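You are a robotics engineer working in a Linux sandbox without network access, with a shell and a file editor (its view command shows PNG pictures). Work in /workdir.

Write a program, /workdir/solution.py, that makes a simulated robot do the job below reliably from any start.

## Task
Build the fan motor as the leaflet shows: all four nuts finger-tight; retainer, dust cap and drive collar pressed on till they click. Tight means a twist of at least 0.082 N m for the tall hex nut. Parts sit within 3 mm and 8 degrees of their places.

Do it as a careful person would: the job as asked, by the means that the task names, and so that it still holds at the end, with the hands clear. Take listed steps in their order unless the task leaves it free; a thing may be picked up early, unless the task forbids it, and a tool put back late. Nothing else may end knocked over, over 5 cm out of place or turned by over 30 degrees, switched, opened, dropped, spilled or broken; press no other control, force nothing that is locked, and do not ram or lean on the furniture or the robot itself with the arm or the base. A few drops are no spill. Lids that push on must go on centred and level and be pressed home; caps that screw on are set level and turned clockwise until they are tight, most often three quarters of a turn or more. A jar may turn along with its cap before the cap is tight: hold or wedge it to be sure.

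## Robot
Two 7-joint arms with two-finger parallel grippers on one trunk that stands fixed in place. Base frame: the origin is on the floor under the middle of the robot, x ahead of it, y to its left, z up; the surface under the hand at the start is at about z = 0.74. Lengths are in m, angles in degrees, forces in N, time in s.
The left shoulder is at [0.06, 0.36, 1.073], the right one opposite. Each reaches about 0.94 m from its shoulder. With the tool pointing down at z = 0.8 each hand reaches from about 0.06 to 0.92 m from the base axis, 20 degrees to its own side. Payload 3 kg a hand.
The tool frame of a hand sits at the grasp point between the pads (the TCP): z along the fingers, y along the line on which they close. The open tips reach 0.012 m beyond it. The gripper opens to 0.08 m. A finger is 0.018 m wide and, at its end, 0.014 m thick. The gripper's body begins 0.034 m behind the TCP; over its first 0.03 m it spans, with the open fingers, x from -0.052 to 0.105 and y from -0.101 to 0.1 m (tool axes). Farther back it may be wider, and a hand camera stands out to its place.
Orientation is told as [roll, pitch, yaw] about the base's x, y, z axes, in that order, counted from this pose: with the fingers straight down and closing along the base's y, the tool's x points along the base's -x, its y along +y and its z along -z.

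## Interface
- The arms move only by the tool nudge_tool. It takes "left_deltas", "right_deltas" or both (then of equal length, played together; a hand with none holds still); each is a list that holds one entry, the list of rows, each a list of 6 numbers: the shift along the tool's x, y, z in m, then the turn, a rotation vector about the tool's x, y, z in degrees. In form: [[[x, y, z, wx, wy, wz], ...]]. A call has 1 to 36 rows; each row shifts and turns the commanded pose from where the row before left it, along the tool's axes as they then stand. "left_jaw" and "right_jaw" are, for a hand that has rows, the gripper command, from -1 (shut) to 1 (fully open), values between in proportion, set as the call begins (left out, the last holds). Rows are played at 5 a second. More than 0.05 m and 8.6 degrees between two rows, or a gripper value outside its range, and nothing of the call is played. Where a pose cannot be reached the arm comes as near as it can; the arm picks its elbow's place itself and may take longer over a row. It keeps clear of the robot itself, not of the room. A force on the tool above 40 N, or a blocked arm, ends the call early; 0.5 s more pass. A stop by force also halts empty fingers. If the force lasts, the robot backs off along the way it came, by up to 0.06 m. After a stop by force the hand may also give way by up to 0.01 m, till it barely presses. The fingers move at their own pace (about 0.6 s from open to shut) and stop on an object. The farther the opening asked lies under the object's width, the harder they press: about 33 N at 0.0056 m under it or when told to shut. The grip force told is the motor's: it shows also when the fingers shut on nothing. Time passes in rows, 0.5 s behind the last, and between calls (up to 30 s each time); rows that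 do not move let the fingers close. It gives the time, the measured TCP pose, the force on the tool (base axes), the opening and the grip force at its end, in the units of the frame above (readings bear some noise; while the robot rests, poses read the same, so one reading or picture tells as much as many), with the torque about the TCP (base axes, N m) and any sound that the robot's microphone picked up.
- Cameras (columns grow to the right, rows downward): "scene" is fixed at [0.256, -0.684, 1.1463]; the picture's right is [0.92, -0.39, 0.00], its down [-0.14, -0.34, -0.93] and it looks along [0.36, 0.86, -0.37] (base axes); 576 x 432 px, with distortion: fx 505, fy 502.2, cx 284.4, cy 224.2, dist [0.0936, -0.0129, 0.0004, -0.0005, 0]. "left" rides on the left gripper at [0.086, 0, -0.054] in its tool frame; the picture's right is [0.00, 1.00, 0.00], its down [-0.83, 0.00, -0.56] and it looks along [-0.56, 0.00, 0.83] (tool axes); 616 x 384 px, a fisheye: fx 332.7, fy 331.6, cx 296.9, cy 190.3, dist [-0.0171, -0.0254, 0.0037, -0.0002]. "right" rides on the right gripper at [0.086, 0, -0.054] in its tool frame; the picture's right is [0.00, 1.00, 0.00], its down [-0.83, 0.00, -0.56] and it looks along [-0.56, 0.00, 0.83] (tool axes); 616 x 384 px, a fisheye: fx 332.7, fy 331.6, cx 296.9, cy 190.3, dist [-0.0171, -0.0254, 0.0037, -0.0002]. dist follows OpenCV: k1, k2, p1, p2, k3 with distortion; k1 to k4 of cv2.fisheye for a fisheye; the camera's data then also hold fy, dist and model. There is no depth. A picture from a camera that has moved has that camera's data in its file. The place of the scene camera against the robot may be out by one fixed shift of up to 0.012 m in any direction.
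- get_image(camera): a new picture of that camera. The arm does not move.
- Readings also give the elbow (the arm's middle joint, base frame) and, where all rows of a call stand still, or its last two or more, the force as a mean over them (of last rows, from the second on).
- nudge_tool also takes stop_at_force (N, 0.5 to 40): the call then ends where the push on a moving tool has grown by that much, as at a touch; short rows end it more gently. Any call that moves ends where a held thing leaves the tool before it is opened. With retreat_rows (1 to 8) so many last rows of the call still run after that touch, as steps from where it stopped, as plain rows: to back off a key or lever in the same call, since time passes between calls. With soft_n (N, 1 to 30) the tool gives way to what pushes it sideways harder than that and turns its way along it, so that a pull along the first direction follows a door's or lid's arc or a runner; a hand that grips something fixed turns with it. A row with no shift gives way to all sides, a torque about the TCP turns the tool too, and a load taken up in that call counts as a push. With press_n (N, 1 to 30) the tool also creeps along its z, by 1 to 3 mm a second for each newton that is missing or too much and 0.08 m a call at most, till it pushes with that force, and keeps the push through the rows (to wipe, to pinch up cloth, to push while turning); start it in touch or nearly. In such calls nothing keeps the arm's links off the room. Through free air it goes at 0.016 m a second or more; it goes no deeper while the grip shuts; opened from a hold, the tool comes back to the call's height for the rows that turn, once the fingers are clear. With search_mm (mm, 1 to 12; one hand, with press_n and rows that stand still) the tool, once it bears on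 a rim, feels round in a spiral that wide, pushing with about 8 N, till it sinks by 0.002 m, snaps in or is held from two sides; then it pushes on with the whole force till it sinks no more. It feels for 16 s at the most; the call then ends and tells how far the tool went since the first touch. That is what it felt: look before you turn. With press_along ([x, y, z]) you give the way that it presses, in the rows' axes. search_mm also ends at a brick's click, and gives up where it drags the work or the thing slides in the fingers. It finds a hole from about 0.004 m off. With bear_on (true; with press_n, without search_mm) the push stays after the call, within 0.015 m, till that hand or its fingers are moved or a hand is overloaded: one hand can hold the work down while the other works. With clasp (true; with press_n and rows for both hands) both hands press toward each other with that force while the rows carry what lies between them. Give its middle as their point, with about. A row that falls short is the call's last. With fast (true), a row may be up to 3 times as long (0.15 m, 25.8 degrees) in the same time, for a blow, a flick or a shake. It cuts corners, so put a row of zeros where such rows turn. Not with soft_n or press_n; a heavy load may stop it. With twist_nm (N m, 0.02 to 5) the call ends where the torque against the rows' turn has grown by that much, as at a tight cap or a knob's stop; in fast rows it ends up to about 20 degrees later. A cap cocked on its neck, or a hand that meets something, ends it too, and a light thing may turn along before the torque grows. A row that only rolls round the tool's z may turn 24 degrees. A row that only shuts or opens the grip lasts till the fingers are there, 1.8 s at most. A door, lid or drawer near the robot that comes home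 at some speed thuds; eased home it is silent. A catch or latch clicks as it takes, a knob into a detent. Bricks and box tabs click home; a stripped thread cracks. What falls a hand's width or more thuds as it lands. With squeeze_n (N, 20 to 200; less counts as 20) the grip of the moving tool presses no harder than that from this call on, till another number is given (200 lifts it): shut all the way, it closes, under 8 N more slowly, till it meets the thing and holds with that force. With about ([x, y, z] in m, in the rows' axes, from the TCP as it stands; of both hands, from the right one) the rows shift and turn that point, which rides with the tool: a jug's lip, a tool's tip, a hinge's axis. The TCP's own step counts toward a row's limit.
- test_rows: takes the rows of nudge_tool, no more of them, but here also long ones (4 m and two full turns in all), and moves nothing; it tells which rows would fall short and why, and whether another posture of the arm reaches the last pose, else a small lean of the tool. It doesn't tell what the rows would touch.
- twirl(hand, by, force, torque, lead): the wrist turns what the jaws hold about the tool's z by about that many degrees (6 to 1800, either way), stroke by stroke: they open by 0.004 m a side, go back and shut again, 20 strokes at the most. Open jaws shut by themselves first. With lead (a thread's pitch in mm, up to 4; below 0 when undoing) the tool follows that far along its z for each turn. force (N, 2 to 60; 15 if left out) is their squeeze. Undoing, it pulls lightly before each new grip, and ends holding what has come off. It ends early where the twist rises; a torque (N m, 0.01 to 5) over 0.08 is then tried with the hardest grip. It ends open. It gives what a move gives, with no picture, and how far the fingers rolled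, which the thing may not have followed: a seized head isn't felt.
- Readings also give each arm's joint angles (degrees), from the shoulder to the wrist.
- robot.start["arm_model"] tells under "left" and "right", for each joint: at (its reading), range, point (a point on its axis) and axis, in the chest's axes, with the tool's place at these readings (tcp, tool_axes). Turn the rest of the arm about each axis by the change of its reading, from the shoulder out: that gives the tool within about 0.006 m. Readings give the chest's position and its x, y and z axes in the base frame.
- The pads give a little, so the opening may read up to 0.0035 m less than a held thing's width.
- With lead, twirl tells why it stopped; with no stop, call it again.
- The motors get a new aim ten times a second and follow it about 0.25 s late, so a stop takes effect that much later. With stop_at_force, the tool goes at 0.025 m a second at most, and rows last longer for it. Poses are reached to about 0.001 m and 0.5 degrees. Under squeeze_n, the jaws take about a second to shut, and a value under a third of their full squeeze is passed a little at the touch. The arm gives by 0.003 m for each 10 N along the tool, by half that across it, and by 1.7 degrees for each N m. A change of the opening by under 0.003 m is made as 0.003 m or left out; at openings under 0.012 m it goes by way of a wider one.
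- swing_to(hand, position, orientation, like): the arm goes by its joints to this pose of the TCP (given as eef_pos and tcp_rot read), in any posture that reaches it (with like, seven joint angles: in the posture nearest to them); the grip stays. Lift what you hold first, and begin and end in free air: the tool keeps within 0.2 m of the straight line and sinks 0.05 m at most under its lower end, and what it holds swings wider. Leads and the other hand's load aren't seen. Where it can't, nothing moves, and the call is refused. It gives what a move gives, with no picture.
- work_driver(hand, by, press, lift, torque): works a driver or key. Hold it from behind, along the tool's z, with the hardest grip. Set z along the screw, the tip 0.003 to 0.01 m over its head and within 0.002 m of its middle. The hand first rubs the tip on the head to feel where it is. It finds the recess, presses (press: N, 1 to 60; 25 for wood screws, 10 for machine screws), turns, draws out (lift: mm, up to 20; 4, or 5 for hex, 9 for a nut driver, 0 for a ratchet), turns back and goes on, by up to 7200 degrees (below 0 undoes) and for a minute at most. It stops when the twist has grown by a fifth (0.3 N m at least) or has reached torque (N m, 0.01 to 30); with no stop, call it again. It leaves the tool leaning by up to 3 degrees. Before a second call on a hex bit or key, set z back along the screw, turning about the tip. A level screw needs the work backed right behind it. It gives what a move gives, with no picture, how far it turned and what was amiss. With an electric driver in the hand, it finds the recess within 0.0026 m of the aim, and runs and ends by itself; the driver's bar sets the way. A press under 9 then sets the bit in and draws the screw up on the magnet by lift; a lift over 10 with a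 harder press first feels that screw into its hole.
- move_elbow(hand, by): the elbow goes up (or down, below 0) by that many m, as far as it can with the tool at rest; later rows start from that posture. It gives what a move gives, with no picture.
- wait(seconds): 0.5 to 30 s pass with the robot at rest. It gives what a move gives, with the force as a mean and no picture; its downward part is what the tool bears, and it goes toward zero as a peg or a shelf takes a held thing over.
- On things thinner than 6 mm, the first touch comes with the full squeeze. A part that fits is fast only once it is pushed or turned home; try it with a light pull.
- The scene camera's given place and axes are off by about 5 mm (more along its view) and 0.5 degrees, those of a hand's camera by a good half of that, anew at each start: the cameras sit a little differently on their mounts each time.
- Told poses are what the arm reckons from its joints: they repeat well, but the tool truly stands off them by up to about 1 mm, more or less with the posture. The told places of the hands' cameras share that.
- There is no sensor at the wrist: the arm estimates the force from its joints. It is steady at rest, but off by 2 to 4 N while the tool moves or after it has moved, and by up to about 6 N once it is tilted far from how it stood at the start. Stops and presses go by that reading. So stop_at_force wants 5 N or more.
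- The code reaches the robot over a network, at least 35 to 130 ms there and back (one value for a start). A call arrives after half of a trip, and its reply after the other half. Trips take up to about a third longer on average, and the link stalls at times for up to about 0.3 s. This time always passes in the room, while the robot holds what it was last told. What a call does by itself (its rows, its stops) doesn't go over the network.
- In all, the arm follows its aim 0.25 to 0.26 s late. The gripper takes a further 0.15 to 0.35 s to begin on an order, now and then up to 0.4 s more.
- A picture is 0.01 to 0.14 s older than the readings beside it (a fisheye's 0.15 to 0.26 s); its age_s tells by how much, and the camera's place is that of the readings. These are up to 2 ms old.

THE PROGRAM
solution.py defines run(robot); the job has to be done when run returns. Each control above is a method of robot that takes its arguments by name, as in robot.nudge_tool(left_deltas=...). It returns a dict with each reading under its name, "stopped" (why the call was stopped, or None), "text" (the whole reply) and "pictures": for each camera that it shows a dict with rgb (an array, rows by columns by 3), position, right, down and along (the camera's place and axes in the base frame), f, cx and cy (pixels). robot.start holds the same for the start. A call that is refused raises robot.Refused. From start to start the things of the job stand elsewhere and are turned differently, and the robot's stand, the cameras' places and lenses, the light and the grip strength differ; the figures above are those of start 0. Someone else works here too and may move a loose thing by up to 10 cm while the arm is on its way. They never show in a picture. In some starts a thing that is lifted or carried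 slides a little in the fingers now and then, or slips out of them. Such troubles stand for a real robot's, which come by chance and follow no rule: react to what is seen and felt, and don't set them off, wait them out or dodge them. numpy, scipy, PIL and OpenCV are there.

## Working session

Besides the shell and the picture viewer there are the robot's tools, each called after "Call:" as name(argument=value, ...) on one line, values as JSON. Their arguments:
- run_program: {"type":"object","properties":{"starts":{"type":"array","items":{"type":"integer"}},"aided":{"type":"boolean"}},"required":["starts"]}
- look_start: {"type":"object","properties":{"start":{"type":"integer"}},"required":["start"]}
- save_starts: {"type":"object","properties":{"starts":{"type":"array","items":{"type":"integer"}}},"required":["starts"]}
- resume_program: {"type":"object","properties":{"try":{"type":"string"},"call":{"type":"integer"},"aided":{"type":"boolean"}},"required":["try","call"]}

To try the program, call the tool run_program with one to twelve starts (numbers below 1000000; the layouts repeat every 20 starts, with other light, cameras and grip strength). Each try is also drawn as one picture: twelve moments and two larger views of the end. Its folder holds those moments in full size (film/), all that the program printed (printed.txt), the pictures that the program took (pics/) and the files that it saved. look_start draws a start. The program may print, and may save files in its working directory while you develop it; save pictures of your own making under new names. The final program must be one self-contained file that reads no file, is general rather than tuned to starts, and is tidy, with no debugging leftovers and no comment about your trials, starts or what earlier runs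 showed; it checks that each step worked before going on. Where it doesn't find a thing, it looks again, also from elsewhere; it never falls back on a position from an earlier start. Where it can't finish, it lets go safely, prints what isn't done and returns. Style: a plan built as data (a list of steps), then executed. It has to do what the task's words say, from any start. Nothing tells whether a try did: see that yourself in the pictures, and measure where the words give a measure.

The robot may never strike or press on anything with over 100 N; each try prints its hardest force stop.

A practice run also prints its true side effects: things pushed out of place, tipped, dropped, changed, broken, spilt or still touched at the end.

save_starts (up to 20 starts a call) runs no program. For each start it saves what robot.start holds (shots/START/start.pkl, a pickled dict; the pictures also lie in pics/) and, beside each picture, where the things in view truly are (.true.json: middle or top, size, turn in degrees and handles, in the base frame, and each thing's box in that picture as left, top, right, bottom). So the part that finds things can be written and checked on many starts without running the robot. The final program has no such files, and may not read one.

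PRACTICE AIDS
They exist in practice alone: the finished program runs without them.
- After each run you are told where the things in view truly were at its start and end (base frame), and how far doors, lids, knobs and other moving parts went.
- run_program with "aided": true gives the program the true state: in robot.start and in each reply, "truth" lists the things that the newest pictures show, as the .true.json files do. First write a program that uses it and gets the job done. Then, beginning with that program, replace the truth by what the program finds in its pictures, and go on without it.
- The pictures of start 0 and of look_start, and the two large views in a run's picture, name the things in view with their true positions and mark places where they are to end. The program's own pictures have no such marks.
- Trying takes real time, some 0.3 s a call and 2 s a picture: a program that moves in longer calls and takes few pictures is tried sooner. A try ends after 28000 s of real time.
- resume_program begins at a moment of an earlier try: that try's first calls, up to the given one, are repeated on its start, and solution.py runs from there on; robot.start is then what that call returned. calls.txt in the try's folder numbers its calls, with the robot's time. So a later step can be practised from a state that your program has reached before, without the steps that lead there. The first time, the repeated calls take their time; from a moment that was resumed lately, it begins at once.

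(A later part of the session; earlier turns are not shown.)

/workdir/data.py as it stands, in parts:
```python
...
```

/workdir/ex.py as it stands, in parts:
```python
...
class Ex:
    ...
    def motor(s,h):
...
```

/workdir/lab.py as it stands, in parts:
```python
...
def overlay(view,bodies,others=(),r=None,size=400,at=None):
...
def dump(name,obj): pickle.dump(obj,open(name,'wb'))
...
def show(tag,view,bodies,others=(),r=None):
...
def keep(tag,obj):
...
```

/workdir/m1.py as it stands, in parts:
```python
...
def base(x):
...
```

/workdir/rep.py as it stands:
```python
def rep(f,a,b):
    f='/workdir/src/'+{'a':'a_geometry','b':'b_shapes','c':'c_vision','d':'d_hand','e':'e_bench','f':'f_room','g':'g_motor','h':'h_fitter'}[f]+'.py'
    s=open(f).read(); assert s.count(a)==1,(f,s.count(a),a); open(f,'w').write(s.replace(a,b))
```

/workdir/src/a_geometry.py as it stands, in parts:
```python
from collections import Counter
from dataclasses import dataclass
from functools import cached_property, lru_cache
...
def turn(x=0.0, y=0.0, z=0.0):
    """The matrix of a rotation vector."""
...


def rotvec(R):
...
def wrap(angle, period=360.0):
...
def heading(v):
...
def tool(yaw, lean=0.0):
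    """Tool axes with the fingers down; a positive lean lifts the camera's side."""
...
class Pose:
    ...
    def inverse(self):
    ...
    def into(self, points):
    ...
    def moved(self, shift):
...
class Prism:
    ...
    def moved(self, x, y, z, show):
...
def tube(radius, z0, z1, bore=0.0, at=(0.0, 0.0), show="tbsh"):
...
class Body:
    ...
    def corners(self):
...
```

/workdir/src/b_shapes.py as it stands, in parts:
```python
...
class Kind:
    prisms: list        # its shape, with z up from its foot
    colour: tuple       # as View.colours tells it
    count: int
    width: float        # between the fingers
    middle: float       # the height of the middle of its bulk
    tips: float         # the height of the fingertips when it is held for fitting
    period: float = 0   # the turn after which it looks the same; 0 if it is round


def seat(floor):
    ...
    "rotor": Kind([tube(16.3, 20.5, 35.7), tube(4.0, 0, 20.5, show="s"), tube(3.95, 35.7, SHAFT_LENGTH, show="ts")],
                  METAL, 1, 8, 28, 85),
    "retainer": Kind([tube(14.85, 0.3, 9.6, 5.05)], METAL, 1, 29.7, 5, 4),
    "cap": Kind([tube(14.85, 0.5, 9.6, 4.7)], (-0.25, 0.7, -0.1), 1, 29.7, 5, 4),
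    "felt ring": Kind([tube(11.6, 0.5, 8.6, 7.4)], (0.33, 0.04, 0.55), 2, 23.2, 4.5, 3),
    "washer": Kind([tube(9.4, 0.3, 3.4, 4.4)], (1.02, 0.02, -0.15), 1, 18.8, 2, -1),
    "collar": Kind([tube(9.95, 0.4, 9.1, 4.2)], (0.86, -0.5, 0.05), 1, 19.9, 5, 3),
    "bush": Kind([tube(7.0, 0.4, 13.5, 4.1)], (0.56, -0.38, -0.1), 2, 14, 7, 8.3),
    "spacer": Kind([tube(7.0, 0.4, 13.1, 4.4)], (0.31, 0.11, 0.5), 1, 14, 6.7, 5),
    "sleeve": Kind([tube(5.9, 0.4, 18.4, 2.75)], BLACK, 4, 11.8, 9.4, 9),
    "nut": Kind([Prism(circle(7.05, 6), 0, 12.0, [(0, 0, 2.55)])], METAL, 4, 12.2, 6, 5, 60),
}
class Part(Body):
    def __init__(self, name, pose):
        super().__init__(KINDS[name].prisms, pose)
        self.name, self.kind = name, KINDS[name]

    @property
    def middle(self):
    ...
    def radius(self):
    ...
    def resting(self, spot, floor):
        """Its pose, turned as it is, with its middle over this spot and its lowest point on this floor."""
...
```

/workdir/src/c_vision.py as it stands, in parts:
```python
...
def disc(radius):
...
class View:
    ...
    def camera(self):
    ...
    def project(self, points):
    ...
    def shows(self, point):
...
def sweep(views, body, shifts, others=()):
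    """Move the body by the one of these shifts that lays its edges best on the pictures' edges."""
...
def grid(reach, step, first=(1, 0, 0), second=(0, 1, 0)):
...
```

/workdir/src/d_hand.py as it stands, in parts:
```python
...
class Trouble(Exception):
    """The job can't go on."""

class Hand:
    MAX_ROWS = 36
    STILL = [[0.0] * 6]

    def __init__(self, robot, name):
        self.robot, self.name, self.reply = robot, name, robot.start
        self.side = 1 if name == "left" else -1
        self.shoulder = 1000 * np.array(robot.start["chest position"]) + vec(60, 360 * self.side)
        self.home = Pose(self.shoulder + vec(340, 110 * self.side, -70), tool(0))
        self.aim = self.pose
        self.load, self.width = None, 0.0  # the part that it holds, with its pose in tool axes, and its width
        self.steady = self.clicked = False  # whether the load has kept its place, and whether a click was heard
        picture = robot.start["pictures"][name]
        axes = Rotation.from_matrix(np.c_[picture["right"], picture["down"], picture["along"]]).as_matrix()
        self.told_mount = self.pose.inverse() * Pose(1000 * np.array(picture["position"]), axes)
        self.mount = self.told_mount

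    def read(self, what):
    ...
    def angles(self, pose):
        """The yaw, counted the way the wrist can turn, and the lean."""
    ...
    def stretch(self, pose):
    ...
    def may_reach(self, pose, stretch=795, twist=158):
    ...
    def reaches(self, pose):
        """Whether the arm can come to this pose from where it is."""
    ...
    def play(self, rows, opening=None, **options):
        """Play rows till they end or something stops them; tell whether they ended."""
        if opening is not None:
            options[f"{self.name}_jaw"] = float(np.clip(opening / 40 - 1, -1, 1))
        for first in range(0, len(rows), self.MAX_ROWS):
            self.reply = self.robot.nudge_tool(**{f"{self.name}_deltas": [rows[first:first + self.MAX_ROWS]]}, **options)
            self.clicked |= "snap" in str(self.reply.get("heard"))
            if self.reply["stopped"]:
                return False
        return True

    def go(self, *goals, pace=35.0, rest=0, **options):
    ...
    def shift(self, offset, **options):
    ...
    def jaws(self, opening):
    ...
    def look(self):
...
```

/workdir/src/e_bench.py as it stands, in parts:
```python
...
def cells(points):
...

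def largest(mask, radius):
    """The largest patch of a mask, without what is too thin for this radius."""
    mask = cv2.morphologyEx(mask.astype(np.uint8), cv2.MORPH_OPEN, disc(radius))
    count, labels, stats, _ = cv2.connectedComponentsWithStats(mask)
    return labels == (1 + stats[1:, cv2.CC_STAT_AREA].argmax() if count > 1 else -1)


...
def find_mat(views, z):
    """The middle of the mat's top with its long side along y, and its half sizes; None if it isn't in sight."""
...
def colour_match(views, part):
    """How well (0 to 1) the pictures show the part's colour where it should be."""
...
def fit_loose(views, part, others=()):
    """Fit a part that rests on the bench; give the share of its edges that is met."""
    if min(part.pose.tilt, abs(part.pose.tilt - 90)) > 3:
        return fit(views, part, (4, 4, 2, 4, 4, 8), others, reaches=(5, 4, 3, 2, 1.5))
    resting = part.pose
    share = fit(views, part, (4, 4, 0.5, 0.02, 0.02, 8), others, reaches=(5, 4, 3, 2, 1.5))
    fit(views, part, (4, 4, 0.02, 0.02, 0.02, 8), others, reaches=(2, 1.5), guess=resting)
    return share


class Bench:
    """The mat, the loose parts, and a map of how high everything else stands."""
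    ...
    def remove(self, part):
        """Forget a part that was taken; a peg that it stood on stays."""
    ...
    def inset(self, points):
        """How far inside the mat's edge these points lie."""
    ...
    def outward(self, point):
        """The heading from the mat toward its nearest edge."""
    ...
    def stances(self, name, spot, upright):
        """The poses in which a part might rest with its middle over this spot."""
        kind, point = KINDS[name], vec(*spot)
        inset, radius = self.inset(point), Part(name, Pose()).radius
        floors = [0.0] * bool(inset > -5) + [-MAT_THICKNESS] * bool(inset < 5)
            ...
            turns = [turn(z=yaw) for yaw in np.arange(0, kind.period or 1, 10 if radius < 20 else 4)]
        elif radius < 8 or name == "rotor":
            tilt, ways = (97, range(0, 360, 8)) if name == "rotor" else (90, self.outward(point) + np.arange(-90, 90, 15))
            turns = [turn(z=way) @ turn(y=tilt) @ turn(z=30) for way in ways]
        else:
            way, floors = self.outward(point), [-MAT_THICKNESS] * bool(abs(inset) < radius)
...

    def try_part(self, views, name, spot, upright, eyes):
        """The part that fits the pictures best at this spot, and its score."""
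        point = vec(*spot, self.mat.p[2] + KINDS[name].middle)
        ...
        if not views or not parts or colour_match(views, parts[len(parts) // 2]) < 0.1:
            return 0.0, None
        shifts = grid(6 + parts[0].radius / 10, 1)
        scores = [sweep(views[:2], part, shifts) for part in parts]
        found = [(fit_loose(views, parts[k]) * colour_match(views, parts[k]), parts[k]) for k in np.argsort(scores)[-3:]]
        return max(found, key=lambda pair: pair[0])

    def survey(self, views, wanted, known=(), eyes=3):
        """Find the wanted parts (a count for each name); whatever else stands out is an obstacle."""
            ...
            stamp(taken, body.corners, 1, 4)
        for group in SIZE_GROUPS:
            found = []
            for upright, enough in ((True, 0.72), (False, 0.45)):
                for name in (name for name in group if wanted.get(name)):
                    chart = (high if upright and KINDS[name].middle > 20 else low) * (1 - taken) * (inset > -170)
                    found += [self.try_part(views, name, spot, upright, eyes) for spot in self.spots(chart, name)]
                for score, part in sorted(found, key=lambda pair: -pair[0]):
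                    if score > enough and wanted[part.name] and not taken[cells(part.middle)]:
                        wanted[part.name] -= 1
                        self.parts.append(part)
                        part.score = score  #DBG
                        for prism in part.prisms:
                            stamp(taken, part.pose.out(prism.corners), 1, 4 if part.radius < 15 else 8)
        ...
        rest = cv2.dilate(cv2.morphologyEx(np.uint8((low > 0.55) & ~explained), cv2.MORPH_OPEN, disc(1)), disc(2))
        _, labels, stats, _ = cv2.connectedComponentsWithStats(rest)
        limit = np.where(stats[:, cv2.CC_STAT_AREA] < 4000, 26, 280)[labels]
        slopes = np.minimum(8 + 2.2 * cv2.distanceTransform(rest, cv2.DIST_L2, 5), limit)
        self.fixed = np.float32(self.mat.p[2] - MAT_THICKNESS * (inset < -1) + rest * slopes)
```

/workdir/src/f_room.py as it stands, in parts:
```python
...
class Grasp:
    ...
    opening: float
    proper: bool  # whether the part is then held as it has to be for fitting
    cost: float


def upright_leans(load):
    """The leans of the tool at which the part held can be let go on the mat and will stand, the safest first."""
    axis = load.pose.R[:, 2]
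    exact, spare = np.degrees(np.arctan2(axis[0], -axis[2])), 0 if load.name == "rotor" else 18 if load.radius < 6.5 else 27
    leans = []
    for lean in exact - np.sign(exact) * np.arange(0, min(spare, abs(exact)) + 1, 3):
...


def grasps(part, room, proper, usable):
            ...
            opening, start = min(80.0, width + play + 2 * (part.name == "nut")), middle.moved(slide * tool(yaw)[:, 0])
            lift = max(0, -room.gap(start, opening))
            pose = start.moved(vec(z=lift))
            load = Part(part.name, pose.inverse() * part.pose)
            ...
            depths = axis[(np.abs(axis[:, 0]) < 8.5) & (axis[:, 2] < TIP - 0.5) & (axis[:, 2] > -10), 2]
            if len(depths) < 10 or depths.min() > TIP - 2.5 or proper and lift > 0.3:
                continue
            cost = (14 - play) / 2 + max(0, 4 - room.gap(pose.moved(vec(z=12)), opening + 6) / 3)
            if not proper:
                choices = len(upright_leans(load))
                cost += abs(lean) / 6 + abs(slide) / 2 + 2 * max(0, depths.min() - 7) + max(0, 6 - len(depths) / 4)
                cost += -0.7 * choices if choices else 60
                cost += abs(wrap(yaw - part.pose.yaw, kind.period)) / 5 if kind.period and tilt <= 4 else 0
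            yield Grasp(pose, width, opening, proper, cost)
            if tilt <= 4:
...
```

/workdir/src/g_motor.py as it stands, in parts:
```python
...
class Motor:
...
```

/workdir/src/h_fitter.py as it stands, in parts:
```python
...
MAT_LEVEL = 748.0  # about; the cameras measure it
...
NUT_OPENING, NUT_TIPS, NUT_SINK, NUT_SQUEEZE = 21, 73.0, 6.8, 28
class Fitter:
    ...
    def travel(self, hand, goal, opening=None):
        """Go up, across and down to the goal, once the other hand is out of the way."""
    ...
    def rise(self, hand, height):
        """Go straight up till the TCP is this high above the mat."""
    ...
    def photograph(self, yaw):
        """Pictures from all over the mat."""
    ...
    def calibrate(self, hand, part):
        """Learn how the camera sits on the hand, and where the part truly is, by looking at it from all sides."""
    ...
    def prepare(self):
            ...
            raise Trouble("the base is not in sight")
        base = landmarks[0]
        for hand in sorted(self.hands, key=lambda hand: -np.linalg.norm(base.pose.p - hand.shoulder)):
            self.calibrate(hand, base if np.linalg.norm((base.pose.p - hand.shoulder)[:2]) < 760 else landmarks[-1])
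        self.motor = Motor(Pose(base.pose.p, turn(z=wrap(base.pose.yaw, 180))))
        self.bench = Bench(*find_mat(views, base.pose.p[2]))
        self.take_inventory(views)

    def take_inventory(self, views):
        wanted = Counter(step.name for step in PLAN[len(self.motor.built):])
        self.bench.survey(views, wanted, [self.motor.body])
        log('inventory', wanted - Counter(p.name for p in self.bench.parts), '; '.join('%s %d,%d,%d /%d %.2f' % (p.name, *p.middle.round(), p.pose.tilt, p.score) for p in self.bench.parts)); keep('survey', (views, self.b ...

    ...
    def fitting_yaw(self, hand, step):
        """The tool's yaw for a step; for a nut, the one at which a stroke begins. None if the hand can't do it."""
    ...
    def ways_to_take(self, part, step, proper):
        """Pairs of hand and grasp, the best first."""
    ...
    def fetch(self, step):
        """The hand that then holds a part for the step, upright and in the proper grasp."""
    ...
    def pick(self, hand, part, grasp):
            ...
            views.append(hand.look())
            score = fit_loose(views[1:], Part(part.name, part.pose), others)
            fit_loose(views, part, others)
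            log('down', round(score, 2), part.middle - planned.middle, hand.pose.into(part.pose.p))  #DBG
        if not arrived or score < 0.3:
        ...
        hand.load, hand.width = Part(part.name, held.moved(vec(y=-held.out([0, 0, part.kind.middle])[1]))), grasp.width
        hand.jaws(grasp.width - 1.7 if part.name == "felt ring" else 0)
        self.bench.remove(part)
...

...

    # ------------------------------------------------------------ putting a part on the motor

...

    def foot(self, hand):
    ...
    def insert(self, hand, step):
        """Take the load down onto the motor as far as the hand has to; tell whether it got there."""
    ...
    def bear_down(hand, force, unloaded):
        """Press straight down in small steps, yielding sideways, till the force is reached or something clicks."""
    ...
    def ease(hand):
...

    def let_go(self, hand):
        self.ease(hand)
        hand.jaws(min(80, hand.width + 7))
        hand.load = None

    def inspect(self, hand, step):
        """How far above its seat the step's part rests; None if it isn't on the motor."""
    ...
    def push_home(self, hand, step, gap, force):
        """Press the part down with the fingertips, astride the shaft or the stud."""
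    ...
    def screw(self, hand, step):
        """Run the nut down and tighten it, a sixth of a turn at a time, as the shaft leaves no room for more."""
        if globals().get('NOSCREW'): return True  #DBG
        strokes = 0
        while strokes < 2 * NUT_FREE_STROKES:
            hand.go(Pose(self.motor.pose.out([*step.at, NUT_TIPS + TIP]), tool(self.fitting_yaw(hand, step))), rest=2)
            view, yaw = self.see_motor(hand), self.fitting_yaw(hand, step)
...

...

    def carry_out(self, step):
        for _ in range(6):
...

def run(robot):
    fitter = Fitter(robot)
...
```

```bash
cd /workdir; cp -r src src_030; cat > ed1.py <<'E'
from rep import rep
# shapes
rep('b','''    period: float = 0   # the turn after which it looks the same; 0 if it is round
''','''    period: float = 0   # the turn after which it looks the same; 0 if it is round
    lying: float = 0    # its tilt when it has fallen over; 0 if it is too flat for that
''')
rep('b','METAL, 1, 8, 28, 85),','METAL, 1, 8, 28, 85, lying=100),')
rep('b','tube(11.6, 0.5, 8.6, 7.4)','tube(11.55, 0.5, 8.6, 7.3)')
rep('b','tube(9.4, 0.3, 3.4, 4.4)','tube(9.4, 0.3, 3.4, 4.7)')
rep('b','tube(9.95, 0.4, 9.1, 4.2)','tube(10.05, 0.4, 9.7, 4.1)')
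rep('b','2, 14, 7, 8.3),','2, 14, 7, 8.3, lying=90),')
rep('b','tube(7.0, 0.4, 13.1, 4.4)], (0.31, 0.11, 0.5), 1, 14, 6.7, 5)','tube(7.1, 0.4, 13.1, 4.1)], (0.31, 0.11, 0.5), 1, 14, 6.7, 5, lying=90)')
rep('b','tube(5.9, 0.4, 18.4, 2.75)], BLACK, 4, 11.8, 9.4, 9)','tube(5.9, 0.4, 18.5, 2.75)], BLACK, 4, 11.8, 9.4, 9, lying=90)')
rep('b','METAL, 4, 12.2, 6, 5, 60)','METAL, 4, 12.2, 6, 5, 60, lying=90)')
# hand
rep('d','''class Hand:
''','''class Dropped(Trouble):
    """The part that a hand held is gone from its fingers."""


class Hand:
''')
rep('d','''        self.steady = self.clicked = False''','''        self.origin = None  # the hand's pose and the part's, where that was taken
        self.steady = self.clicked = False''')
rep('d','''            if self.reply["stopped"]:
                return False
        return True
''','''            if self.load and (self.opening < self.width - 4 or "left the tool" in str(self.reply["stopped"])):
                self.lose_load()
            if self.reply["stopped"]:
                return False
        return True

    def lose_load(self):
        name, self.load, self.aim = self.load.name, None, self.pose
        log('DROPPED', name, self.pose.p, self.opening)  #DBG
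        self.jaws(min(80, self.width + 7))
        raise Dropped(f"the {name} slipped from the {self.name} hand")
''')
# bench
rep('e','''    if min(part.pose.tilt, abs(part.pose.tilt - 90)) > 3:''','''    if min(part.pose.tilt, abs(part.pose.tilt - part.kind.lying)) > 3:''')
rep('e','''        elif radius < 8 or name == "rotor":
            tilt, ways = (97, range(0, 360, 8)) if name == "rotor" else (90, self.outward(point) + np.arange(-90, 90, 15))
            turns = [turn(z=way) @ turn(y=tilt) @ turn(z=30) for way in ways]
''','''        elif name == "rotor":  # it rests on its body and on the far end of its shaft, either of which may be off the mat
            ways, floors = [turn(z=way) for way in range(0, 360, 8)], [0.0, -MAT_THICKNESS]
            turns = [way @ turn(y=kind.lying + 6.5 * (int(inset > 0) - int(self.inset(point + 77 * way[:, 0]) > 0))) for way in ways]
        elif kind.lying:
            turns = [turn(z=self.outward(point) + way) @ turn(y=kind.lying) @ turn(z=30) for way in range(-90, 90, 15)]
''')
# room
rep('f','''def upright_leans(load):
    """The leans of the tool at which the part held can be let go on the mat and will stand, the safest first."""
    axis = load.pose.R[:, 2]
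    exact, spare = np.degrees(np.arctan2(axis[0], -axis[2])), 0 if load.name == "rotor" else 18 if load.radius < 6.5 else 27
''','''def plumb_lean(load):
    """The lean of the tool at which the part held is upright."""
    return np.degrees(np.arctan2(load.pose.R[0, 2], -load.pose.R[2, 2]))


def upright_leans(load):
    """The leans of the tool at which the part held can be let go on the mat and will stand, the safest first."""
    exact, spare = plumb_lean(load), 0 if load.name == "rotor" else 18 if load.radius < 6.5 else 27
''')
rep('f','''            lift = max(0, -room.gap(start, opening))
''','''            lift = max(0, -room.gap(start, opening) - 0.8 * (kind.tips < 1))  # for a thin part, the tips touch down
''')
rep('f','or proper and lift > 0.3:','or proper and lift > 0.3 + max(0, -kind.tips):')
rep('f','''    proper: bool  # whether the part is then held as it has to be for fitting
    cost: float
''','''    proper: bool    # whether the part is then held as it has to be for fitting
    uprights: bool  # whether it can then be set down standing
    cost: float
''')
rep('f','''            if not proper:
                choices = len(upright_leans(load))
''','''            choices = proper or len(upright_leans(load))
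            if not proper:
''')
rep('f','yield Grasp(pose, width, opening, proper, cost)','yield Grasp(pose, width, opening, proper, bool(choices), cost)')
# fitter
rep('h','''        base = landmarks[0]
        for hand in sorted(self.hands, key=lambda hand: -np.linalg.norm(base.pose.p - hand.shoulder)):
            self.calibrate(hand, base if np.linalg.norm((base.pose.p - hand.shoulder)[:2]) < 760 else landmarks[-1])
        self.motor = Motor(Pose(base.pose.p, turn(z=wrap(base.pose.yaw, 180))))
        self.bench = Bench(*find_mat(views, base.pose.p[2]))
        self.take_inventory(views)

    def take_inventory(self, views):
        wanted = Counter(step.name for step in PLAN[len(self.motor.built):])
        self.bench.survey(views, wanted, [self.motor.body])
''','''        base, levels = landmarks[0], []
        for hand in sorted(self.hands, key=lambda hand: -np.linalg.norm(base.pose.p - hand.shoulder)):
            landmark = base if np.linalg.norm((base.pose.p - hand.shoulder)[:2]) < 760 else landmarks[-1]
            self.calibrate(hand, landmark)
            levels.append(landmark.pose.p[2] - PEG_HEIGHT * (landmark.pose.p[2] > MAT_LEVEL + PEG_HEIGHT / 2))
        self.motor = Motor(Pose(base.pose.p, turn(z=wrap(base.pose.yaw, 180))))
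        self.bench = Bench(*find_mat(views, np.mean(levels)))
        self.take_inventory(views)

    def close_views(self, part):
        """Pictures of a part from close by and from several sides."""
        hand, room, views = min(self.hands, key=lambda hand: np.linalg.norm(part.middle - hand.shoulder)), self.room(), []
        bearing = heading(part.middle - hand.shoulder)
        for twist in (-70, 0, 70):
            for lean, short in ((0, 0), (-25, 40), (-30, 90)):
                pose = Pose(part.middle + turn(z=bearing) @ (-short, 0, 60), tool(bearing + twist, lean))
                pose = pose.moved(vec(z=max(0, 15 - room.gap(pose, 40))))
                if hand.may_reach(pose) and hand.reaches(pose):
                    self.travel(hand, pose, opening=40)
                    views.append(hand.look())
                    break
        return views

    def take_inventory(self, views):
        """Find the parts that are still needed; those that don't stand upright get a closer look."""
        wanted = Counter(step.name for step in PLAN[len(self.motor.built):])
        self.bench.survey(views, wanted, [self.motor.body])
        log('first look', [(p.name, p.middle.round(), round(p.pose.tilt), round(heading(p.pose.R[:, 2])), round(p.score, 2)) for p in self.bench.parts if p.pose.tilt > 2])  #DBG
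        closer = [view for part in self.bench.parts if part.pose.tilt > 2 for view in self.close_views(part)]
        if closer:
            views = views + closer
            self.bench.survey(views, wanted, [self.motor.body])
            log('second look', [(p.name, p.middle.round(), round(p.pose.tilt), round(heading(p.pose.R[:, 2])), round(p.score, 2)) for p in self.bench.parts if p.pose.tilt > 2])  #DBG
''')
rep('h','''            score = fit_loose(views[1:], Part(part.name, part.pose), others)
            fit_loose(views, part, others)
''','''            score = fit_loose(views[1:], Part(part.name, part.pose), others)
            fit_loose(views if part.pose.tilt > 3 else views[1:], part, others)
''')
s=open('/workdir/src/h_fitter.py').read()
a=s.index('        hand.jaws(grasp.width - 1.7 if'); b=s.index('    # ------------------------------------------------------------ putting a part on the motor')
s=s[:a]+'''        hand.origin = hand.pose, part
        self.bench.remove(part)
        hand.jaws(grasp.width - 1.7 if part.name == "felt ring" else 0)
        hand.shift(vec(z=40), pace=8, rest=3)
        self.check_load(hand, hand.look(), leeway=1.2)

    @staticmethod
    def check_load(hand, view, leeway=0.9):
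        """Measure how the part lies in the fingers; tell whether it is still as it was, for it may slide down or swing."""
        before, part, axes, pads = hand.carried, hand.carried, view.tcp.R, view.tcp.out([0, 0, 8])
        twist = 1 if part.kind.period else 0.01
        share = fit([view], part, (1, 1, 0.03, 0.3, 1, twist), axes=axes)
        slid = np.linalg.norm(part.pose.out(before.pose.into(pads)) - pads)
        hand.steady = share > 0.35 and slid < leeway
        log('load', part.name, round(share, 2), 'slid', round(slid, 2), view.tcp.into(part.pose.p), 'opening', round(hand.opening, 1), hand.read('finger_force'), hand.steady); show(part.name + ' load', view, [part])  #DBG
        for swing in range(-40, 41, 8):
            R = turn(*swing * axes[:, 1])
            other = Part(part.name, Pose(pads + R @ (before.pose.p - pads), R @ before.pose.R))
            sweep([view], other, np.outer(np.arange(0, -14, -0.4), UP))
            score = fit([view], other, (0.4, 0.5, 0.4, 0.3, 4, twist), axes=axes) - 0.15 - abs(swing) / 200
            if score > share:
                share, part, hand.steady = score, other, False
                log('REFIND', round(share, 2), swing, ps(view.tcp.inverse() * part.pose)); show('refind', view, [part]); keep('slide', (view, before))  #DBG
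        if share > 0.3:
            hand.load = Part(part.name, view.tcp.inverse() * part.pose)
        elif hand.read("finger_force") < 0.4:
            hand.lose_load()
        return hand.steady

    def places_to_put(self, hand, step):
        """Poses at which the load can be let go on the mat, each with the part as it will rest; the handiest first."""
        load, mat, room = hand.load, self.bench.mat, self.room()
        (yaw_now, lean_now), leans = hand.angles(hand.aim), upright_leans(load)
        lean = leans[0] if leans else plumb_lean(load) - np.sign(plumb_lean(load) - lean_now) * load.kind.lying
        free = cv2.dilate(room.heights, disc(26)) < mat.p[2] + 1
        takers = [other for other in self.hands if self.fitting_yaw(other, step) is not None] if leans else [hand]

        def awkwardness(spot):
            own, *others = (max(0, np.linalg.norm((spot - one.shoulder)[:2]) - 660) for one in (hand, *takers))
            crowded = max(0, 130 - np.linalg.norm(spot - self.motor.pose.p)) + max(0, 30 - np.linalg.norm(spot - hand.origin[1].middle))
            return np.linalg.norm(spot - hand.aim.p) + 3 * (own + min(others, default=0) + crowded)

        for spot in sorted((spot for spot in mat.out(grid(400, 20)) if self.bench.inset(spot) > 45), key=awkwardness):
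            for yaw in (yaw_now, 0, 45, -45, 90, -90, 180, 135, -135):
                turned = Part(load.name, Pose(R=tool(yaw, lean)) * load.pose)
                rested = Part(load.name, Pose(R=turn(z=turned.pose.yaw))) if leans else turned
                part, pose = Part(load.name, rested.resting(spot, mat.p[2])), turned.resting(spot, mat.p[2]) * load.pose.inverse()
                if not free[cells(part.corners)].all() or self.bench.inset(part.corners).min() < 10 or not hand.may_reach(pose, 780, 150):
                    continue
                lift = max(0, -room.gap(pose, hand.width + 10))
                if lift < 3:
                    yield pose.moved(vec(z=lift)), part
                    if leans and leans[0] < 45:
                        break

    def put_down(self, hand, step):
        """Set the load down where it is easier to take, standing if the hand can turn it so far; else where it came from."""
        for pose, part in islice(self.places_to_put(hand, step), 60):
            if hand.reaches(pose):
                ways = self.ways_to_take(part, step, proper=part.pose.tilt < 4)
                if any(grasp.uprights and taker.reaches(grasp.pose) for taker, grasp in ways[:4]):
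                    break
        else:
            pose, part = hand.origin
        log('PUT', part.middle, round(part.pose.tilt), np.round(hand.angles(pose)))  #DBG
        self.travel(hand, pose.moved(vec(z=22)))
        if hand.go(pose.moved(vec(z=5)), pace=2.5, stop_at_force=6):
            hand.go(pose.moved(vec(z=-1)), pace=0.7, rest=1, stop_at_force=5)
        self.let_go(hand, 12)
        hand.shift(vec(z=40), pace=8)
        self.bench.parts.append(part)

'''+s[b:]
a=s.index('    def carry_out(self, step):'); b=s.index('def run(robot):')
s=s[:a]+'''    def set_on(self, step):
        """Fetch a part and set it on the motor; give the hand that did it, or None if the part had to be put down again."""
        hand = self.fetch(step)
        if not self.insert(hand, step):
            self.rise(hand, self.motor.top + 12 + hand.load.pose.p[2])
            self.put_down(hand, step)
            return None
        if step.finish == "click":
            self.bear_down(hand, 33, hand.force * (1, 1, 0))
            log('pressed', self.foot(hand), hand.force, hand.clicked)  #DBG
        self.let_go(hand, 7)
        return hand

    def carry_out(self, step):
        fitters = [hand for hand in self.hands if self.fitting_yaw(hand, step) is not None]
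        for _ in range(7 if fitters else 0):
            for hand in self.hands:
                hand.clicked = False
            try:
                hand = self.set_on(step)
            except Dropped:  # it may have fallen into its place
                hand = min(fitters, key=lambda hand: np.linalg.norm(hand.aim.p - self.motor.pose.p))
                self.travel(hand, Pose(self.motor.pose.out([*step.at, 137]), tool(self.fitting_yaw(hand, step))))
            if hand is None:
                continue
            tight = step.finish != "screw" or self.screw(hand, step)
            gap = self.inspect(hand, step)
            if globals().get('NOSCREW') and step.name == 'nut' and gap: gap = 0  #DBG
            if gap is None:
                self.take_inventory(self.photograph(0))
                continue
            if not tight:
                raise Trouble("a nut could not be tightened")
            if gap > 1.8 or step.finish == "click" and not hand.clicked:
                self.push_home(hand, step, gap, 33 if step.finish == "click" else 8)
                gap = self.inspect(hand, step)
            if gap is None or gap > 2.2:
                raise Trouble(f"the {step.name} does not go home")
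            self.motor.built.append(step)
            return
        raise Trouble(f"the {step.name} could not be put on")

    def stand_clear(self):
        """Put down whatever is held and take both hands away."""
        for hand in sorted(self.hands, key=lambda hand: hand.load is None):
            with suppress(Trouble, hand.robot.Refused):
                if hand.load:
                    self.rise(hand, self.motor.top + 12 + hand.load.pose.p[2])
                    self.put_down(hand, PLAN[len(self.motor.built)])
            with suppress(Trouble, hand.robot.Refused):
                self.travel(hand, hand.home)


'''+s[b:]
open('/workdir/src/h_fitter.py','w').write(s)
rep('a','from dataclasses','from contextlib import suppress\nfrom dataclasses')
rep('h','''    def let_go(self, hand):
        self.ease(hand)
        hand.jaws(min(80, hand.width + 7))
        hand.load = None
''','''    def let_go(self, hand, play):
        self.ease(hand)
        hand.load = None
        hand.jaws(min(80, hand.width + play))
''')
rep('h','''        strokes = 0
        while strokes''','''        strokes = 0
        hand.jaws(NUT_OPENING)
        while strokes''')
E
python3 ed1.py; grep -n "ease(hand)" src/h_fitter.py
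```

```text
396:    def ease(hand):
400:        self.ease(hand)
419:        self.ease(hand)
```

```bash
cd /workdir; cat > t13.py <<'E'
from lab import *
import lab
from multiprocessing import Pool
cv2.setNumThreads(1)
lab.log=lambda *a:None; lab.show=lambda *a:None; lab.keep=lambda *a:None
class H:
    opening=10
    def read(s,w): return 30
    @property
    def carried(s): return Part(s.load.name,s.pose*s.load.pose)
def one(f):
    v,b,o=load(f); name=b[0].name; P=Part(name,b[0].pose); out=[]
    for up,sw in((0,0),(2,0),(5,0),(0,10),(3,-20)):
        h=H(); h.pose=v.tcp; pads=v.tcp.out([0,0,8]); R=turn(*-sw*v.tcp.R[:,1]); Q=P.pose.moved(vec(z=up))
        h.load=Part(name,v.tcp.inverse()*Pose(pads+R@(Q.p-pads),R@Q.R))
        st=Fitter.check_load(h,v); c=h.carried
        out.append((st,np.linalg.norm(c.middle-P.middle),abs(rotvec(c.pose.R@P.pose.R.T)@v.tcp.R[:,1])))
    return name,f,out
fs=sorted(glob.glob('runs/030_start*/vw/*_load.pkl'))
with Pool(2) as Pl: R=Pl.map(one,fs)
for name in KINDS:
    A=np.array([r[2] for r in R if r[0]==name])
    if len(A): print(f'{name:10}',len(A),'steady',A[:,:,0].mean(0).round(2),'pos ok',(A[:,:,1]<2).mean(0).round(2),'ang ok',(A[:,:,2]<5).mean(0).round(2))
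print([(r[1][9:],np.round(r[2][0][1:],1).tolist()) for r in R if not r[2][0][0]])
E
time python3 t13.py
```

```text
stator     20 steady [1.   0.   0.05 0.05 0.05] pos ok [1.   1.   0.95 0.95 0.95] ang ok [1.   1.   1.   0.9  0.95]
bell       7 steady [0.43 0.   0.   0.   0.  ] pos ok [1.   1.   1.   1.   0.57] ang ok [1. 1. 1. 1. 1.]
rotor      18 steady [1.   0.22 0.   0.   0.06] pos ok [1.   0.39 1.   0.28 0.11] ang ok [1.   1.   1.   0.72 0.44]
retainer   20 steady [1.   0.   0.   0.25 0.  ] pos ok [1.   0.15 1.   1.   0.95] ang ok [1.  1.  1.  0.7 0.9]
cap        4 steady [1.   0.   0.   0.25 0.  ] pos ok [1. 1. 1. 1. 1.] ang ok [1.   1.   1.   0.75 1.  ]
felt ring  24 steady [1.   0.   0.   0.04 0.  ] pos ok [1.   0.96 1.   1.   0.96] ang ok [1.   1.   1.   0.96 0.96]
washer     10 steady [1.  0.  0.  0.4 0. ] pos ok [1.  0.9 1.  1.  1. ] ang ok [1.  1.  1.  0.5 1. ]
collar     9 steady [0.44 0.   0.   0.   0.  ] pos ok [1. 1. 1. 1. 1.] ang ok [1. 1. 1. 1. 1.]
bush       29 steady [0.97 0.03 0.   0.21 0.  ] pos ok [1.   0.76 1.   1.   0.97] ang ok [1.   1.   0.9  0.59 0.9 ]
spacer     13 steady [0.85 0.   0.   0.23 0.  ] pos ok [1.   1.   1.   1.   0.77] ang ok [0.85 0.77 0.85 0.62 0.62]
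sleeve     63 steady [0.97 0.02 0.   0.11 0.  ] pos ok [1.   0.79 1.   0.98 0.9 ] ang ok [1.   0.98 0.97 0.89 0.87]
nut        30 steady [0.97 0.   0.   0.   0.  ] pos ok [1.   0.97 1.   1.   1.  ] ang ok [0.97 0.97 0.97 0.97 0.93]
[('start3/vw/1034_sleeve_load.pkl', [1.7, 1.7]), ('start3/vw/721_sleeve_load.pkl', [1.7, 1.1]), ('start4/vw/107_bush_load.pkl', [0.7, 2.9]), ('start4/vw/307_spacer_load.pkl', [0.7, 7.1]), ('start4/vw/333_spacer_load.pkl', [0.9, 8.5]), ('start4/vw/563_bell_load.pkl', [1.1, 0.5]), ('start5/vw/438_bell_load.pkl', [1.8, 0.7]), ('start5/vw/443_bell_load.pkl', [1.6, 0.8]), ('start5/vw/455_bell_load.pkl', [1.7, 0.8]), ('start5/vw/542_nut_load.pkl', [1.0, 6.3]), ('start5/vw/787_collar_load.pkl', [1.3, 0.3]), ('start5/vw/808_collar_load.pkl', [1.0, 0.5]), ('start5/vw/827_collar_load.pkl', [0.9, 0.3]), ('start5/vw/905_collar_load.pkl', [1.1, 0.0]), ('start5/vw/928_collar_load.pkl', [0.9, 0.4])]
real	0m56.149s
user	1m39.637s
sys	0m0.684s
```

```bash
cd /workdir; python3 - <<'E'
from rep import rep
rep('h','''            if score > share:
''','''            if score > share and np.linalg.norm(view.project(other.corners) - view.project(before.corners), axis=1).max() > 5.5:
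''')
E
time python3 t13.py
```

```text
stator     20 steady [1.   0.   0.05 0.05 0.05] pos ok [1.   1.   0.95 0.95 0.95] ang ok [1.   1.   1.   0.9  0.95]
bell       7 steady [1.   0.29 0.   0.   0.  ] pos ok [1.   0.43 1.   1.   0.57] ang ok [1. 1. 1. 1. 1.]
rotor      18 steady [1.   0.22 0.   0.   0.06] pos ok [1.   0.39 1.   0.28 0.11] ang ok [1.   1.   1.   0.72 0.44]
retainer   20 steady [1.   0.   0.   0.25 0.  ] pos ok [1.   0.15 1.   1.   0.95] ang ok [1.   1.   1.   0.75 0.9 ]
cap        4 steady [1.   0.   0.   0.25 0.  ] pos ok [1.  0.5 1.  1.  1. ] ang ok [1.   0.75 1.   0.75 1.  ]
felt ring  24 steady [1.   0.   0.   0.04 0.  ] pos ok [1.   0.83 1.   1.   0.96] ang ok [1.   1.   1.   0.96 0.96]
washer     10 steady [1.  0.1 0.  0.8 0. ] pos ok [1.  0.6 1.  1.  1. ] ang ok [1.  0.8 1.  0.  1. ]
collar     9 steady [0.44 0.   0.   0.11 0.  ] pos ok [1. 1. 1. 1. 1.] ang ok [1.   0.89 1.   0.89 1.  ]
bush       29 steady [0.97 0.14 0.   0.21 0.  ] pos ok [1.   0.28 1.   1.   0.97] ang ok [1.   0.97 0.9  0.59 0.9 ]
spacer     13 steady [0.92 0.08 0.   0.46 0.  ] pos ok [1.   0.92 1.   1.   0.77] ang ok [0.92 0.77 0.85 0.38 0.62]
sleeve     63 steady [0.97 0.05 0.   0.11 0.  ] pos ok [1.   0.75 1.   0.98 0.9 ] ang ok [1.   0.98 0.97 0.89 0.87]
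nut        30 steady [1.   0.   0.   0.07 0.  ] pos ok [1.   0.93 1.   1.   1.  ] ang ok [1.   0.97 0.97 0.9  0.93]
[('start3/vw/1034_sleeve_load.pkl', [1.7, 1.7]), ('start3/vw/721_sleeve_load.pkl', [1.7, 1.1]), ('start4/vw/107_bush_load.pkl', [0.7, 2.9]), ('start4/vw/333_spacer_load.pkl', [0.9, 8.5]), ('start5/vw/787_collar_load.pkl', [1.3, 0.3]), ('start5/vw/808_collar_load.pkl', [1.0, 0.5]), ('start5/vw/827_collar_load.pkl', [0.9, 0.3]), ('start5/vw/905_collar_load.pkl', [1.1, 0.0]), ('start5/vw/928_collar_load.pkl', [0.9, 0.4])]
real	0m54.095s
user	1m40.047s
sys	0m0.607s
```

```bash
cd /workdir; cat > t14.py <<'E'
"""offline: play through the fetch planning of a layout"""
from data import *
import lab
from multiprocessing import Pool
cv2.setNumThreads(1)
class FR: start=load('shots/0/start.pkl')
def one(k):
    out=[]; t=time.time()
    lab.log=lambda *a:None
    d=load(f'v/s{k}.pkl'); B=Bench(*find_mat(d['views'],748)); B.survey(d['views'],{n:K.count for n,K in KINDS.items()})
    base=next(p for p in B.parts if p.name=='base'); B.parts.remove(base)
    F=Fitter(FR); F.bench=B; F.motor=Motor(Pose(base.pose.p,turn(z=wrap(base.pose.yaw,180))))
    for h in F.hands:
        h.reaches=lambda pose,h=h: h.stretch(pose)<778 and h.stretch(pose.moved(vec(z=60)))<785
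        h.go=lambda *g,h=h,**k: True
        h.shift=h.jaws=lambda *a,**k: True
    F.ease=lambda h:None
    def travel(h,goal,opening=None): h.aim=goal
    F.travel=travel
    def pick(h,part,g):
        h.aim=g.pose; h.load=Part(part.name,g.pose.inverse()*part.pose); h.width=g.width; h.origin=g.pose,part; h.steady=True; B.remove(part); B.stale=False
        if not g.proper: out.append(f'{part.name}/{part.pose.tilt:.0f} {h.name[0]}{"" if g.uprights else "!"}')
    F.pick=pick
    F.photograph=lambda y:None; F.take_inventory=lambda v:None
    for step in PLAN:
        try: h=F.fetch(step); h.load=None; h.aim=Pose(F.motor.pose.out([0,0,137]),tool(0))
        except Trouble as e: out.append('FAIL '+str(e)+str([(p.middle.round(),round(p.pose.tilt)) for p in B.parts if p.name==step.name]))
        F.motor.built.append(step)
    return f'{k} {time.time()-t:.0f}s '+'; '.join(out)
if __name__=='__main__':
    with Pool(2) as P:
        for r in P.imap(one,[int(a) for a in sys.argv[1:]] or range(20)): print(r,flush=True)
E
time python3 t14.py
```

```text
0 45s sleeve/0 l; nut/0 l
1 41s nut/0 l; cap/0 l; collar/0 l
2 48s bush/0 r; retainer/0 l; rotor/100 l!; rotor/100 l; sleeve/0 r; felt ring/28 r
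3 72s stator/0 l; rotor/0 l; FAIL no spacer could be taken[(array([886., 445., 747.]), 90)]; sleeve/0 l; sleeve/0 l; sleeve/0 r; sleeve/0 r; nut/0 r; nut/0 r; nut/0 r; nut/0 r; felt ring/0 r; collar/0 l
4 54s bush/0 l; spacer/0 l; sleeve/0 l; sleeve/0 r; nut/0 r; nut/90 r; collar/38 r
5 54s nut/0 l; nut/0 l; collar/0 r
6 44s retainer/0 l
7 45s 
8 43s bush/0 r; spacer/0 l; nut/0 r
9 43s nut/0 l; nut/0 r; cap/19 r
10 34s bush/0 l
11 39s nut/0 l; nut/90 l
12 37s bush/0 l; felt ring/37 l
13 37s 
14 41s sleeve/0 l; nut/0 l; nut/0 l; bush/90 r!; bush/90 r
15 48s sleeve/0 l; nut/0 l
16 39s 
17 40s nut/90 l; collar/0 l
18 46s spacer/0 l; sleeve/0 l; sleeve/90 l; nut/90 r; FAIL no cap could be taken[(array([673., -42., 745.]), 0)]
19 41s spacer/0 l; nut/0 l; nut/0 r; felt ring/39 l
real	7m42.533s
user	14m8.014s
sys	0m3.805s
```

```bash
cd /workdir; cat > t15.py <<'E'
from data import *
ims=[]
for k,name in((3,'spacer'),(18,'cap')):
    d=load(f'v/s{k}.pkl'); B=Bench(*find_mat(d['views'],748)); B.survey(d['views'],{n:K.count for n,K in KINDS.items()}); dump(f'v/b{k}.pkl',B)
    p=next(p for p in B.parts if p.name==name); print(k,p.middle,p.score,B.inset(p.middle),[(t['c'],t.get('tilt')) for t in d['T'] if t['kind']==name],B.mat.p,B.half,[(q.name,q.middle.round()) for q in B.parts if np.linalg.norm(q.middle-p.middle)<150])
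    V=sorted((v for v in d['views'] if v.shows(p.middle)),key=lambda v:np.linalg.norm(v.camera.p-p.middle))
    i,j=cells(p.middle); H=B.fixed[i-60:i+60,j-60:j+60]
    im=cv2.applyColorMap(np.uint8(np.clip((H-736)*8,0,255)),cv2.COLORMAP_JET); im=cv2.resize(im,(400,400),interpolation=0)
    ims.append(np.hstack([overlay(V[0],[p],r=60)[:,:,::-1],overlay(V[1],[p],r=60)[:,:,::-1],im[::-1,::-1]]))
cv2.imwrite('x.png',np.vstack(ims))
E
python3 t15.py
```

```text
3 [885.65 445.02 747.09] 0.5458495020866394 -60.1460808670339 [(array([462., 437., 746.]), 90)] [651.5 150.  748. ] [174.  389.5] [('felt ring', array([782., 357., 753.])), ('spacer', array([886., 445., 747.]))]
18 [672.89 -41.79 745.  ] 0.9241379499435425 2.5457914028281152 [] [501.73 150.24 748.  ] [174.  389.5] [('cap', array([673., -42., 745.])), ('felt ring', array([572., -80., 753.])), ('nut', array([651.,   5., 754.])), ('bush', array([632.,  73., 755.]))]
```

View /workdir/x.png

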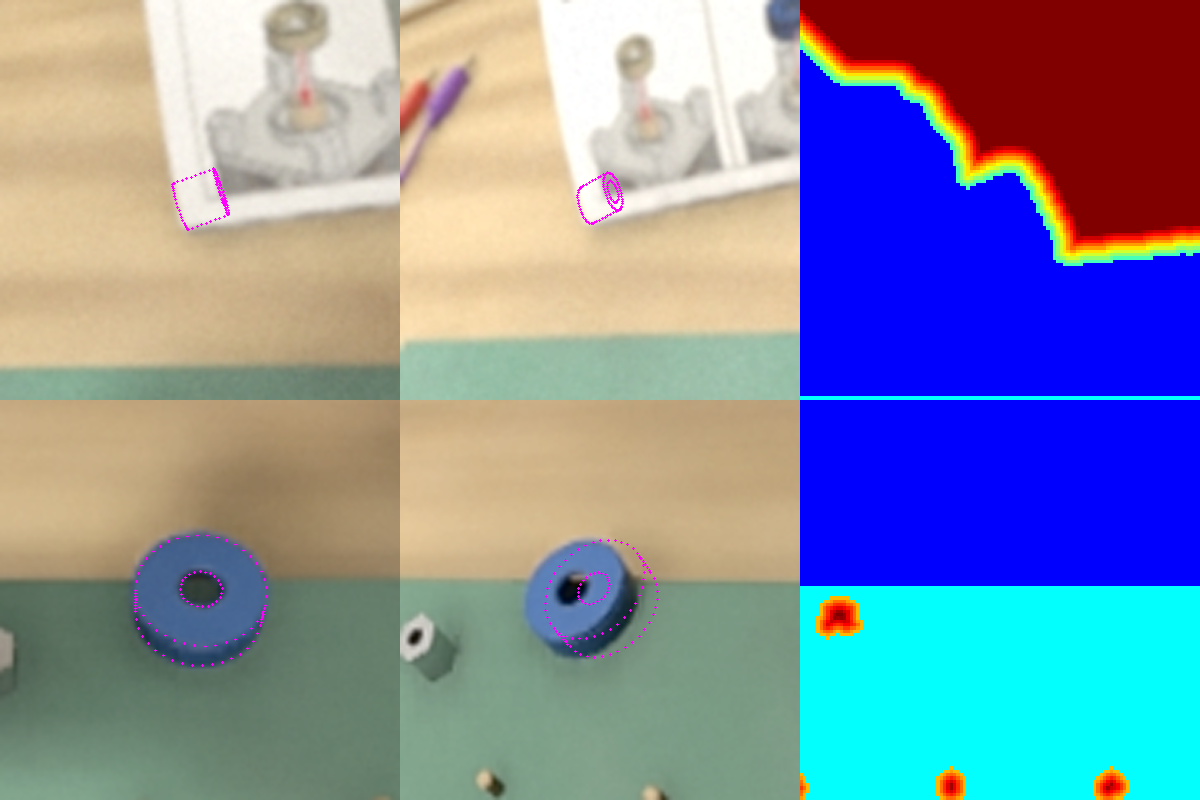

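```bash
cd /workdir; python3 - <<'E'
from rep import rep
rep('b','''        self.name, self.kind = name, KINDS[name]
''','''        self.name, self.kind = name, KINDS[name]
        self.score = 1.0  # how well it fitted the pictures
''')
rep('e','''    def try_part(self, views, name, spot, upright, eyes):
        """The part that fits the pictures best at this spot, and its score."""''','''    def bears(self, part):
        """Whether the part could rest as it is: neither sunk in the mat nor afloat beside it."""
        heights, insets = part.corners[:, 2] - self.mat.p[2], self.inset(part.corners)
        return not ((heights < -4) & (insets > 4)).any() and (heights.min() < -4 or self.inset(part.middle) > -4)

    def try_part(self, views, name, spot, upright, eyes):
        """The parts that fit the pictures best at this spot."""''')
rep('e','''            return 0.0, None
        shifts''','''            return []
        shifts''')
rep('e','''        found = [(fit_loose(views, parts[k]) * colour_match(views, parts[k]), parts[k]) for k in np.argsort(scores)[-3:]]
        return max(found, key=lambda pair: pair[0])
''','''        parts = [parts[k] for k in np.argsort(scores)[-4:]]
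        for part in parts:
            part.score = fit_loose(views, part) * colour_match(views, part) * self.bears(part)
        return parts
''')
rep('e','''        for group in SIZE_GROUPS:
            found = []
            for upright, enough in ((True, 0.72), (False, 0.45)):
                for name in (name for name in group if wanted.get(name)):
                    chart = (high if upright and KINDS[name].middle > 20 else low) * (1 - taken) * (inset > -170)
                    found += [self.try_part(views, name, spot, upright, eyes) for spot in self.spots(chart, name)]
                for score, part in sorted(found, key=lambda pair: -pair[0]):
                    if score > enough and wanted[part.name] and not taken[cells(part.middle)]:
                        wanted[part.name] -= 1
                        self.parts.append(part)
                        part.score = score  #DBG
''','''        near, clutter = inset > -170, patch_sizes((low > 0.55) & (inset < -20)) > 6000
        for group in SIZE_GROUPS:
            found = []
            for upright, enough in ((True, 0.72), (False, 0.4)):
                for name in (name for name in group if wanted.get(name)):
                    chart = (high if upright and KINDS[name].middle > 20 else low) * (1 - taken) * near
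                    spots = self.spots(chart if upright else chart * ~clutter, name)
                    found += [part for spot in spots for part in self.try_part(views, name, spot, upright, eyes)]
                for part in sorted(found, key=lambda part: -part.score):
                    if part.score > enough and wanted[part.name] and not taken[cells(part.middle)]:
                        wanted[part.name] -= 1
                        self.parts.append(part)
''')
rep('e','''        _, labels, stats, _ = cv2.connectedComponentsWithStats(rest)
        limit = np.where(stats[:, cv2.CC_STAT_AREA] < 4000, 26, 280)[labels]
        slopes = np.minimum(8 + 2.2 * cv2.distanceTransform(rest, cv2.DIST_L2, 5), limit)
''','''        slopes = np.minimum(8 + 2.2 * cv2.distanceTransform(rest, cv2.DIST_L2, 5), np.where(patch_sizes(rest) < 4000, 26, 280))
''')
rep('e','''def largest(mask, radius):
    """The largest patch of a mask, without what is too thin for this radius."""
    mask = cv2.morphologyEx(mask.astype(np.uint8), cv2.MORPH_OPEN, disc(radius))
    count, labels, stats, _ = cv2.connectedComponentsWithStats(mask)
    return labels == (1 + stats[1:, cv2.CC_STAT_AREA].argmax() if count > 1 else -1)
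''','''def patch_sizes(mask):
    """For each cell of a mask, the area of the patch that it belongs to."""
    _, labels, stats, _ = cv2.connectedComponentsWithStats(mask.astype(np.uint8))
    return stats[labels, cv2.CC_STAT_AREA] * (labels > 0)


def largest(mask, radius):
    """The largest patch of a mask, without what is too thin for this radius."""
    sizes = patch_sizes(cv2.morphologyEx(mask.astype(np.uint8), cv2.MORPH_OPEN, disc(radius)))
    return sizes == max(sizes.max(), 1)
''')
s=open('src/h_fitter.py').read()
a=s.index('    def take_inventory(self, views):'); b=s.index("        log('inventory'")
s=s[:a]+'''    def take_inventory(self, views):
        """Find the parts that are still needed; those that are tipped, unclear or on the mat's edge get a closer look."""
        wanted, visited = Counter(step.name for step in PLAN[len(self.motor.built):]), []
        self.bench.survey(views, wanted, [self.motor.body])
        for _ in range(3):
            doubtful = [part for part in self.bench.parts
                        if (part.pose.tilt > 2 or part.score < 0.6 or abs(self.bench.inset(part.middle)) < part.radius)
                        and all(np.linalg.norm(part.middle - place) > 25 for place in visited)]
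            if not doubtful:
                break
            log('doubtful', [(p.name, p.middle.round().tolist(), round(p.pose.tilt), round(heading(p.pose.R[:, 2])), round(p.score, 2)) for p in doubtful])  #DBG
            visited += [part.middle for part in doubtful]
            views = views + [view for part in doubtful for view in self.close_views(part)]
            self.bench.survey(views, wanted, [self.motor.body])
            log('after', [(p.name, p.middle.round().tolist(), round(p.pose.tilt), round(heading(p.pose.R[:, 2])), round(p.score, 2)) for p in self.bench.parts if min(np.linalg.norm(p.middle - v) for v in visited) < 25])  #DBG
'''+s[b:]
open('src/h_fitter.py','w').write(s)
E
time python3 t1.py
```

```text
0 40s miss {} bad [] low []
1 35s miss {} bad [] low []
2 40s miss {} bad [] low [('rotor', np.float64(0.77), [864.0, 73.0, 757.0], 100), ('felt ring', np.float64(0.84), [568.0, -448.0, 749.0], 28)]
3 51s miss {} bad [] low [('spacer', np.float64(0.6), [463.0, 436.0, 747.0], 90), ('sleeve', np.float64(0.52), [841.0, 169.0, 749.0], 0)]
4 41s miss {} bad [] low [('collar', np.float64(0.94), [422.0, -364.0, 749.0], 38), ('nut', np.float64(0.77), [583.0, -401.0, 746.0], 90)]
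5 43s miss {} bad [] low []
6 40s miss {} bad [] low []
7 48s miss {} bad [] low [('stator', np.float64(0.59), [539.0, 287.0, 773.0], 0), ('sleeve', np.float64(0.6), [704.0, 113.0, 757.0], 0)]
8 40s miss {} bad [] low []
9 41s miss {} bad [] low [('cap', np.float64(0.85), [790.0, -160.0, 749.0], 19)]
10 34s miss {} bad [] low []
11 37s miss {} bad [] low [('nut', np.float64(0.7), [416.0, -204.0, 746.0], 90)]
12 36s miss {} bad [] low [('felt ring', np.float64(0.91), [323.0, -157.0, 750.0], 37)]
13 38s miss {} bad [] low []
14 39s miss {} bad [] low [('bush', np.float64(0.83), [793.0, -248.0, 747.0], 90)]
15 53s miss {} bad [] low []
16 47s miss {} bad [] low []
17 43s miss {} bad [] low [('nut', np.float64(0.86), [360.0, -315.0, 746.0], 90)]
18 38s miss {} bad [] low [('sleeve', np.float64(0.9), [315.0, -136.0, 746.0], 90), ('nut', np.float64(0.81), [486.0, -254.0, 746.0], 90)]
19 42s miss {} bad [] low [('felt ring', np.float64(0.92), [423.0, 207.0, 751.0], 39)]
real	7m13.613s
user	13m27.518s
sys	0m3.740s
```

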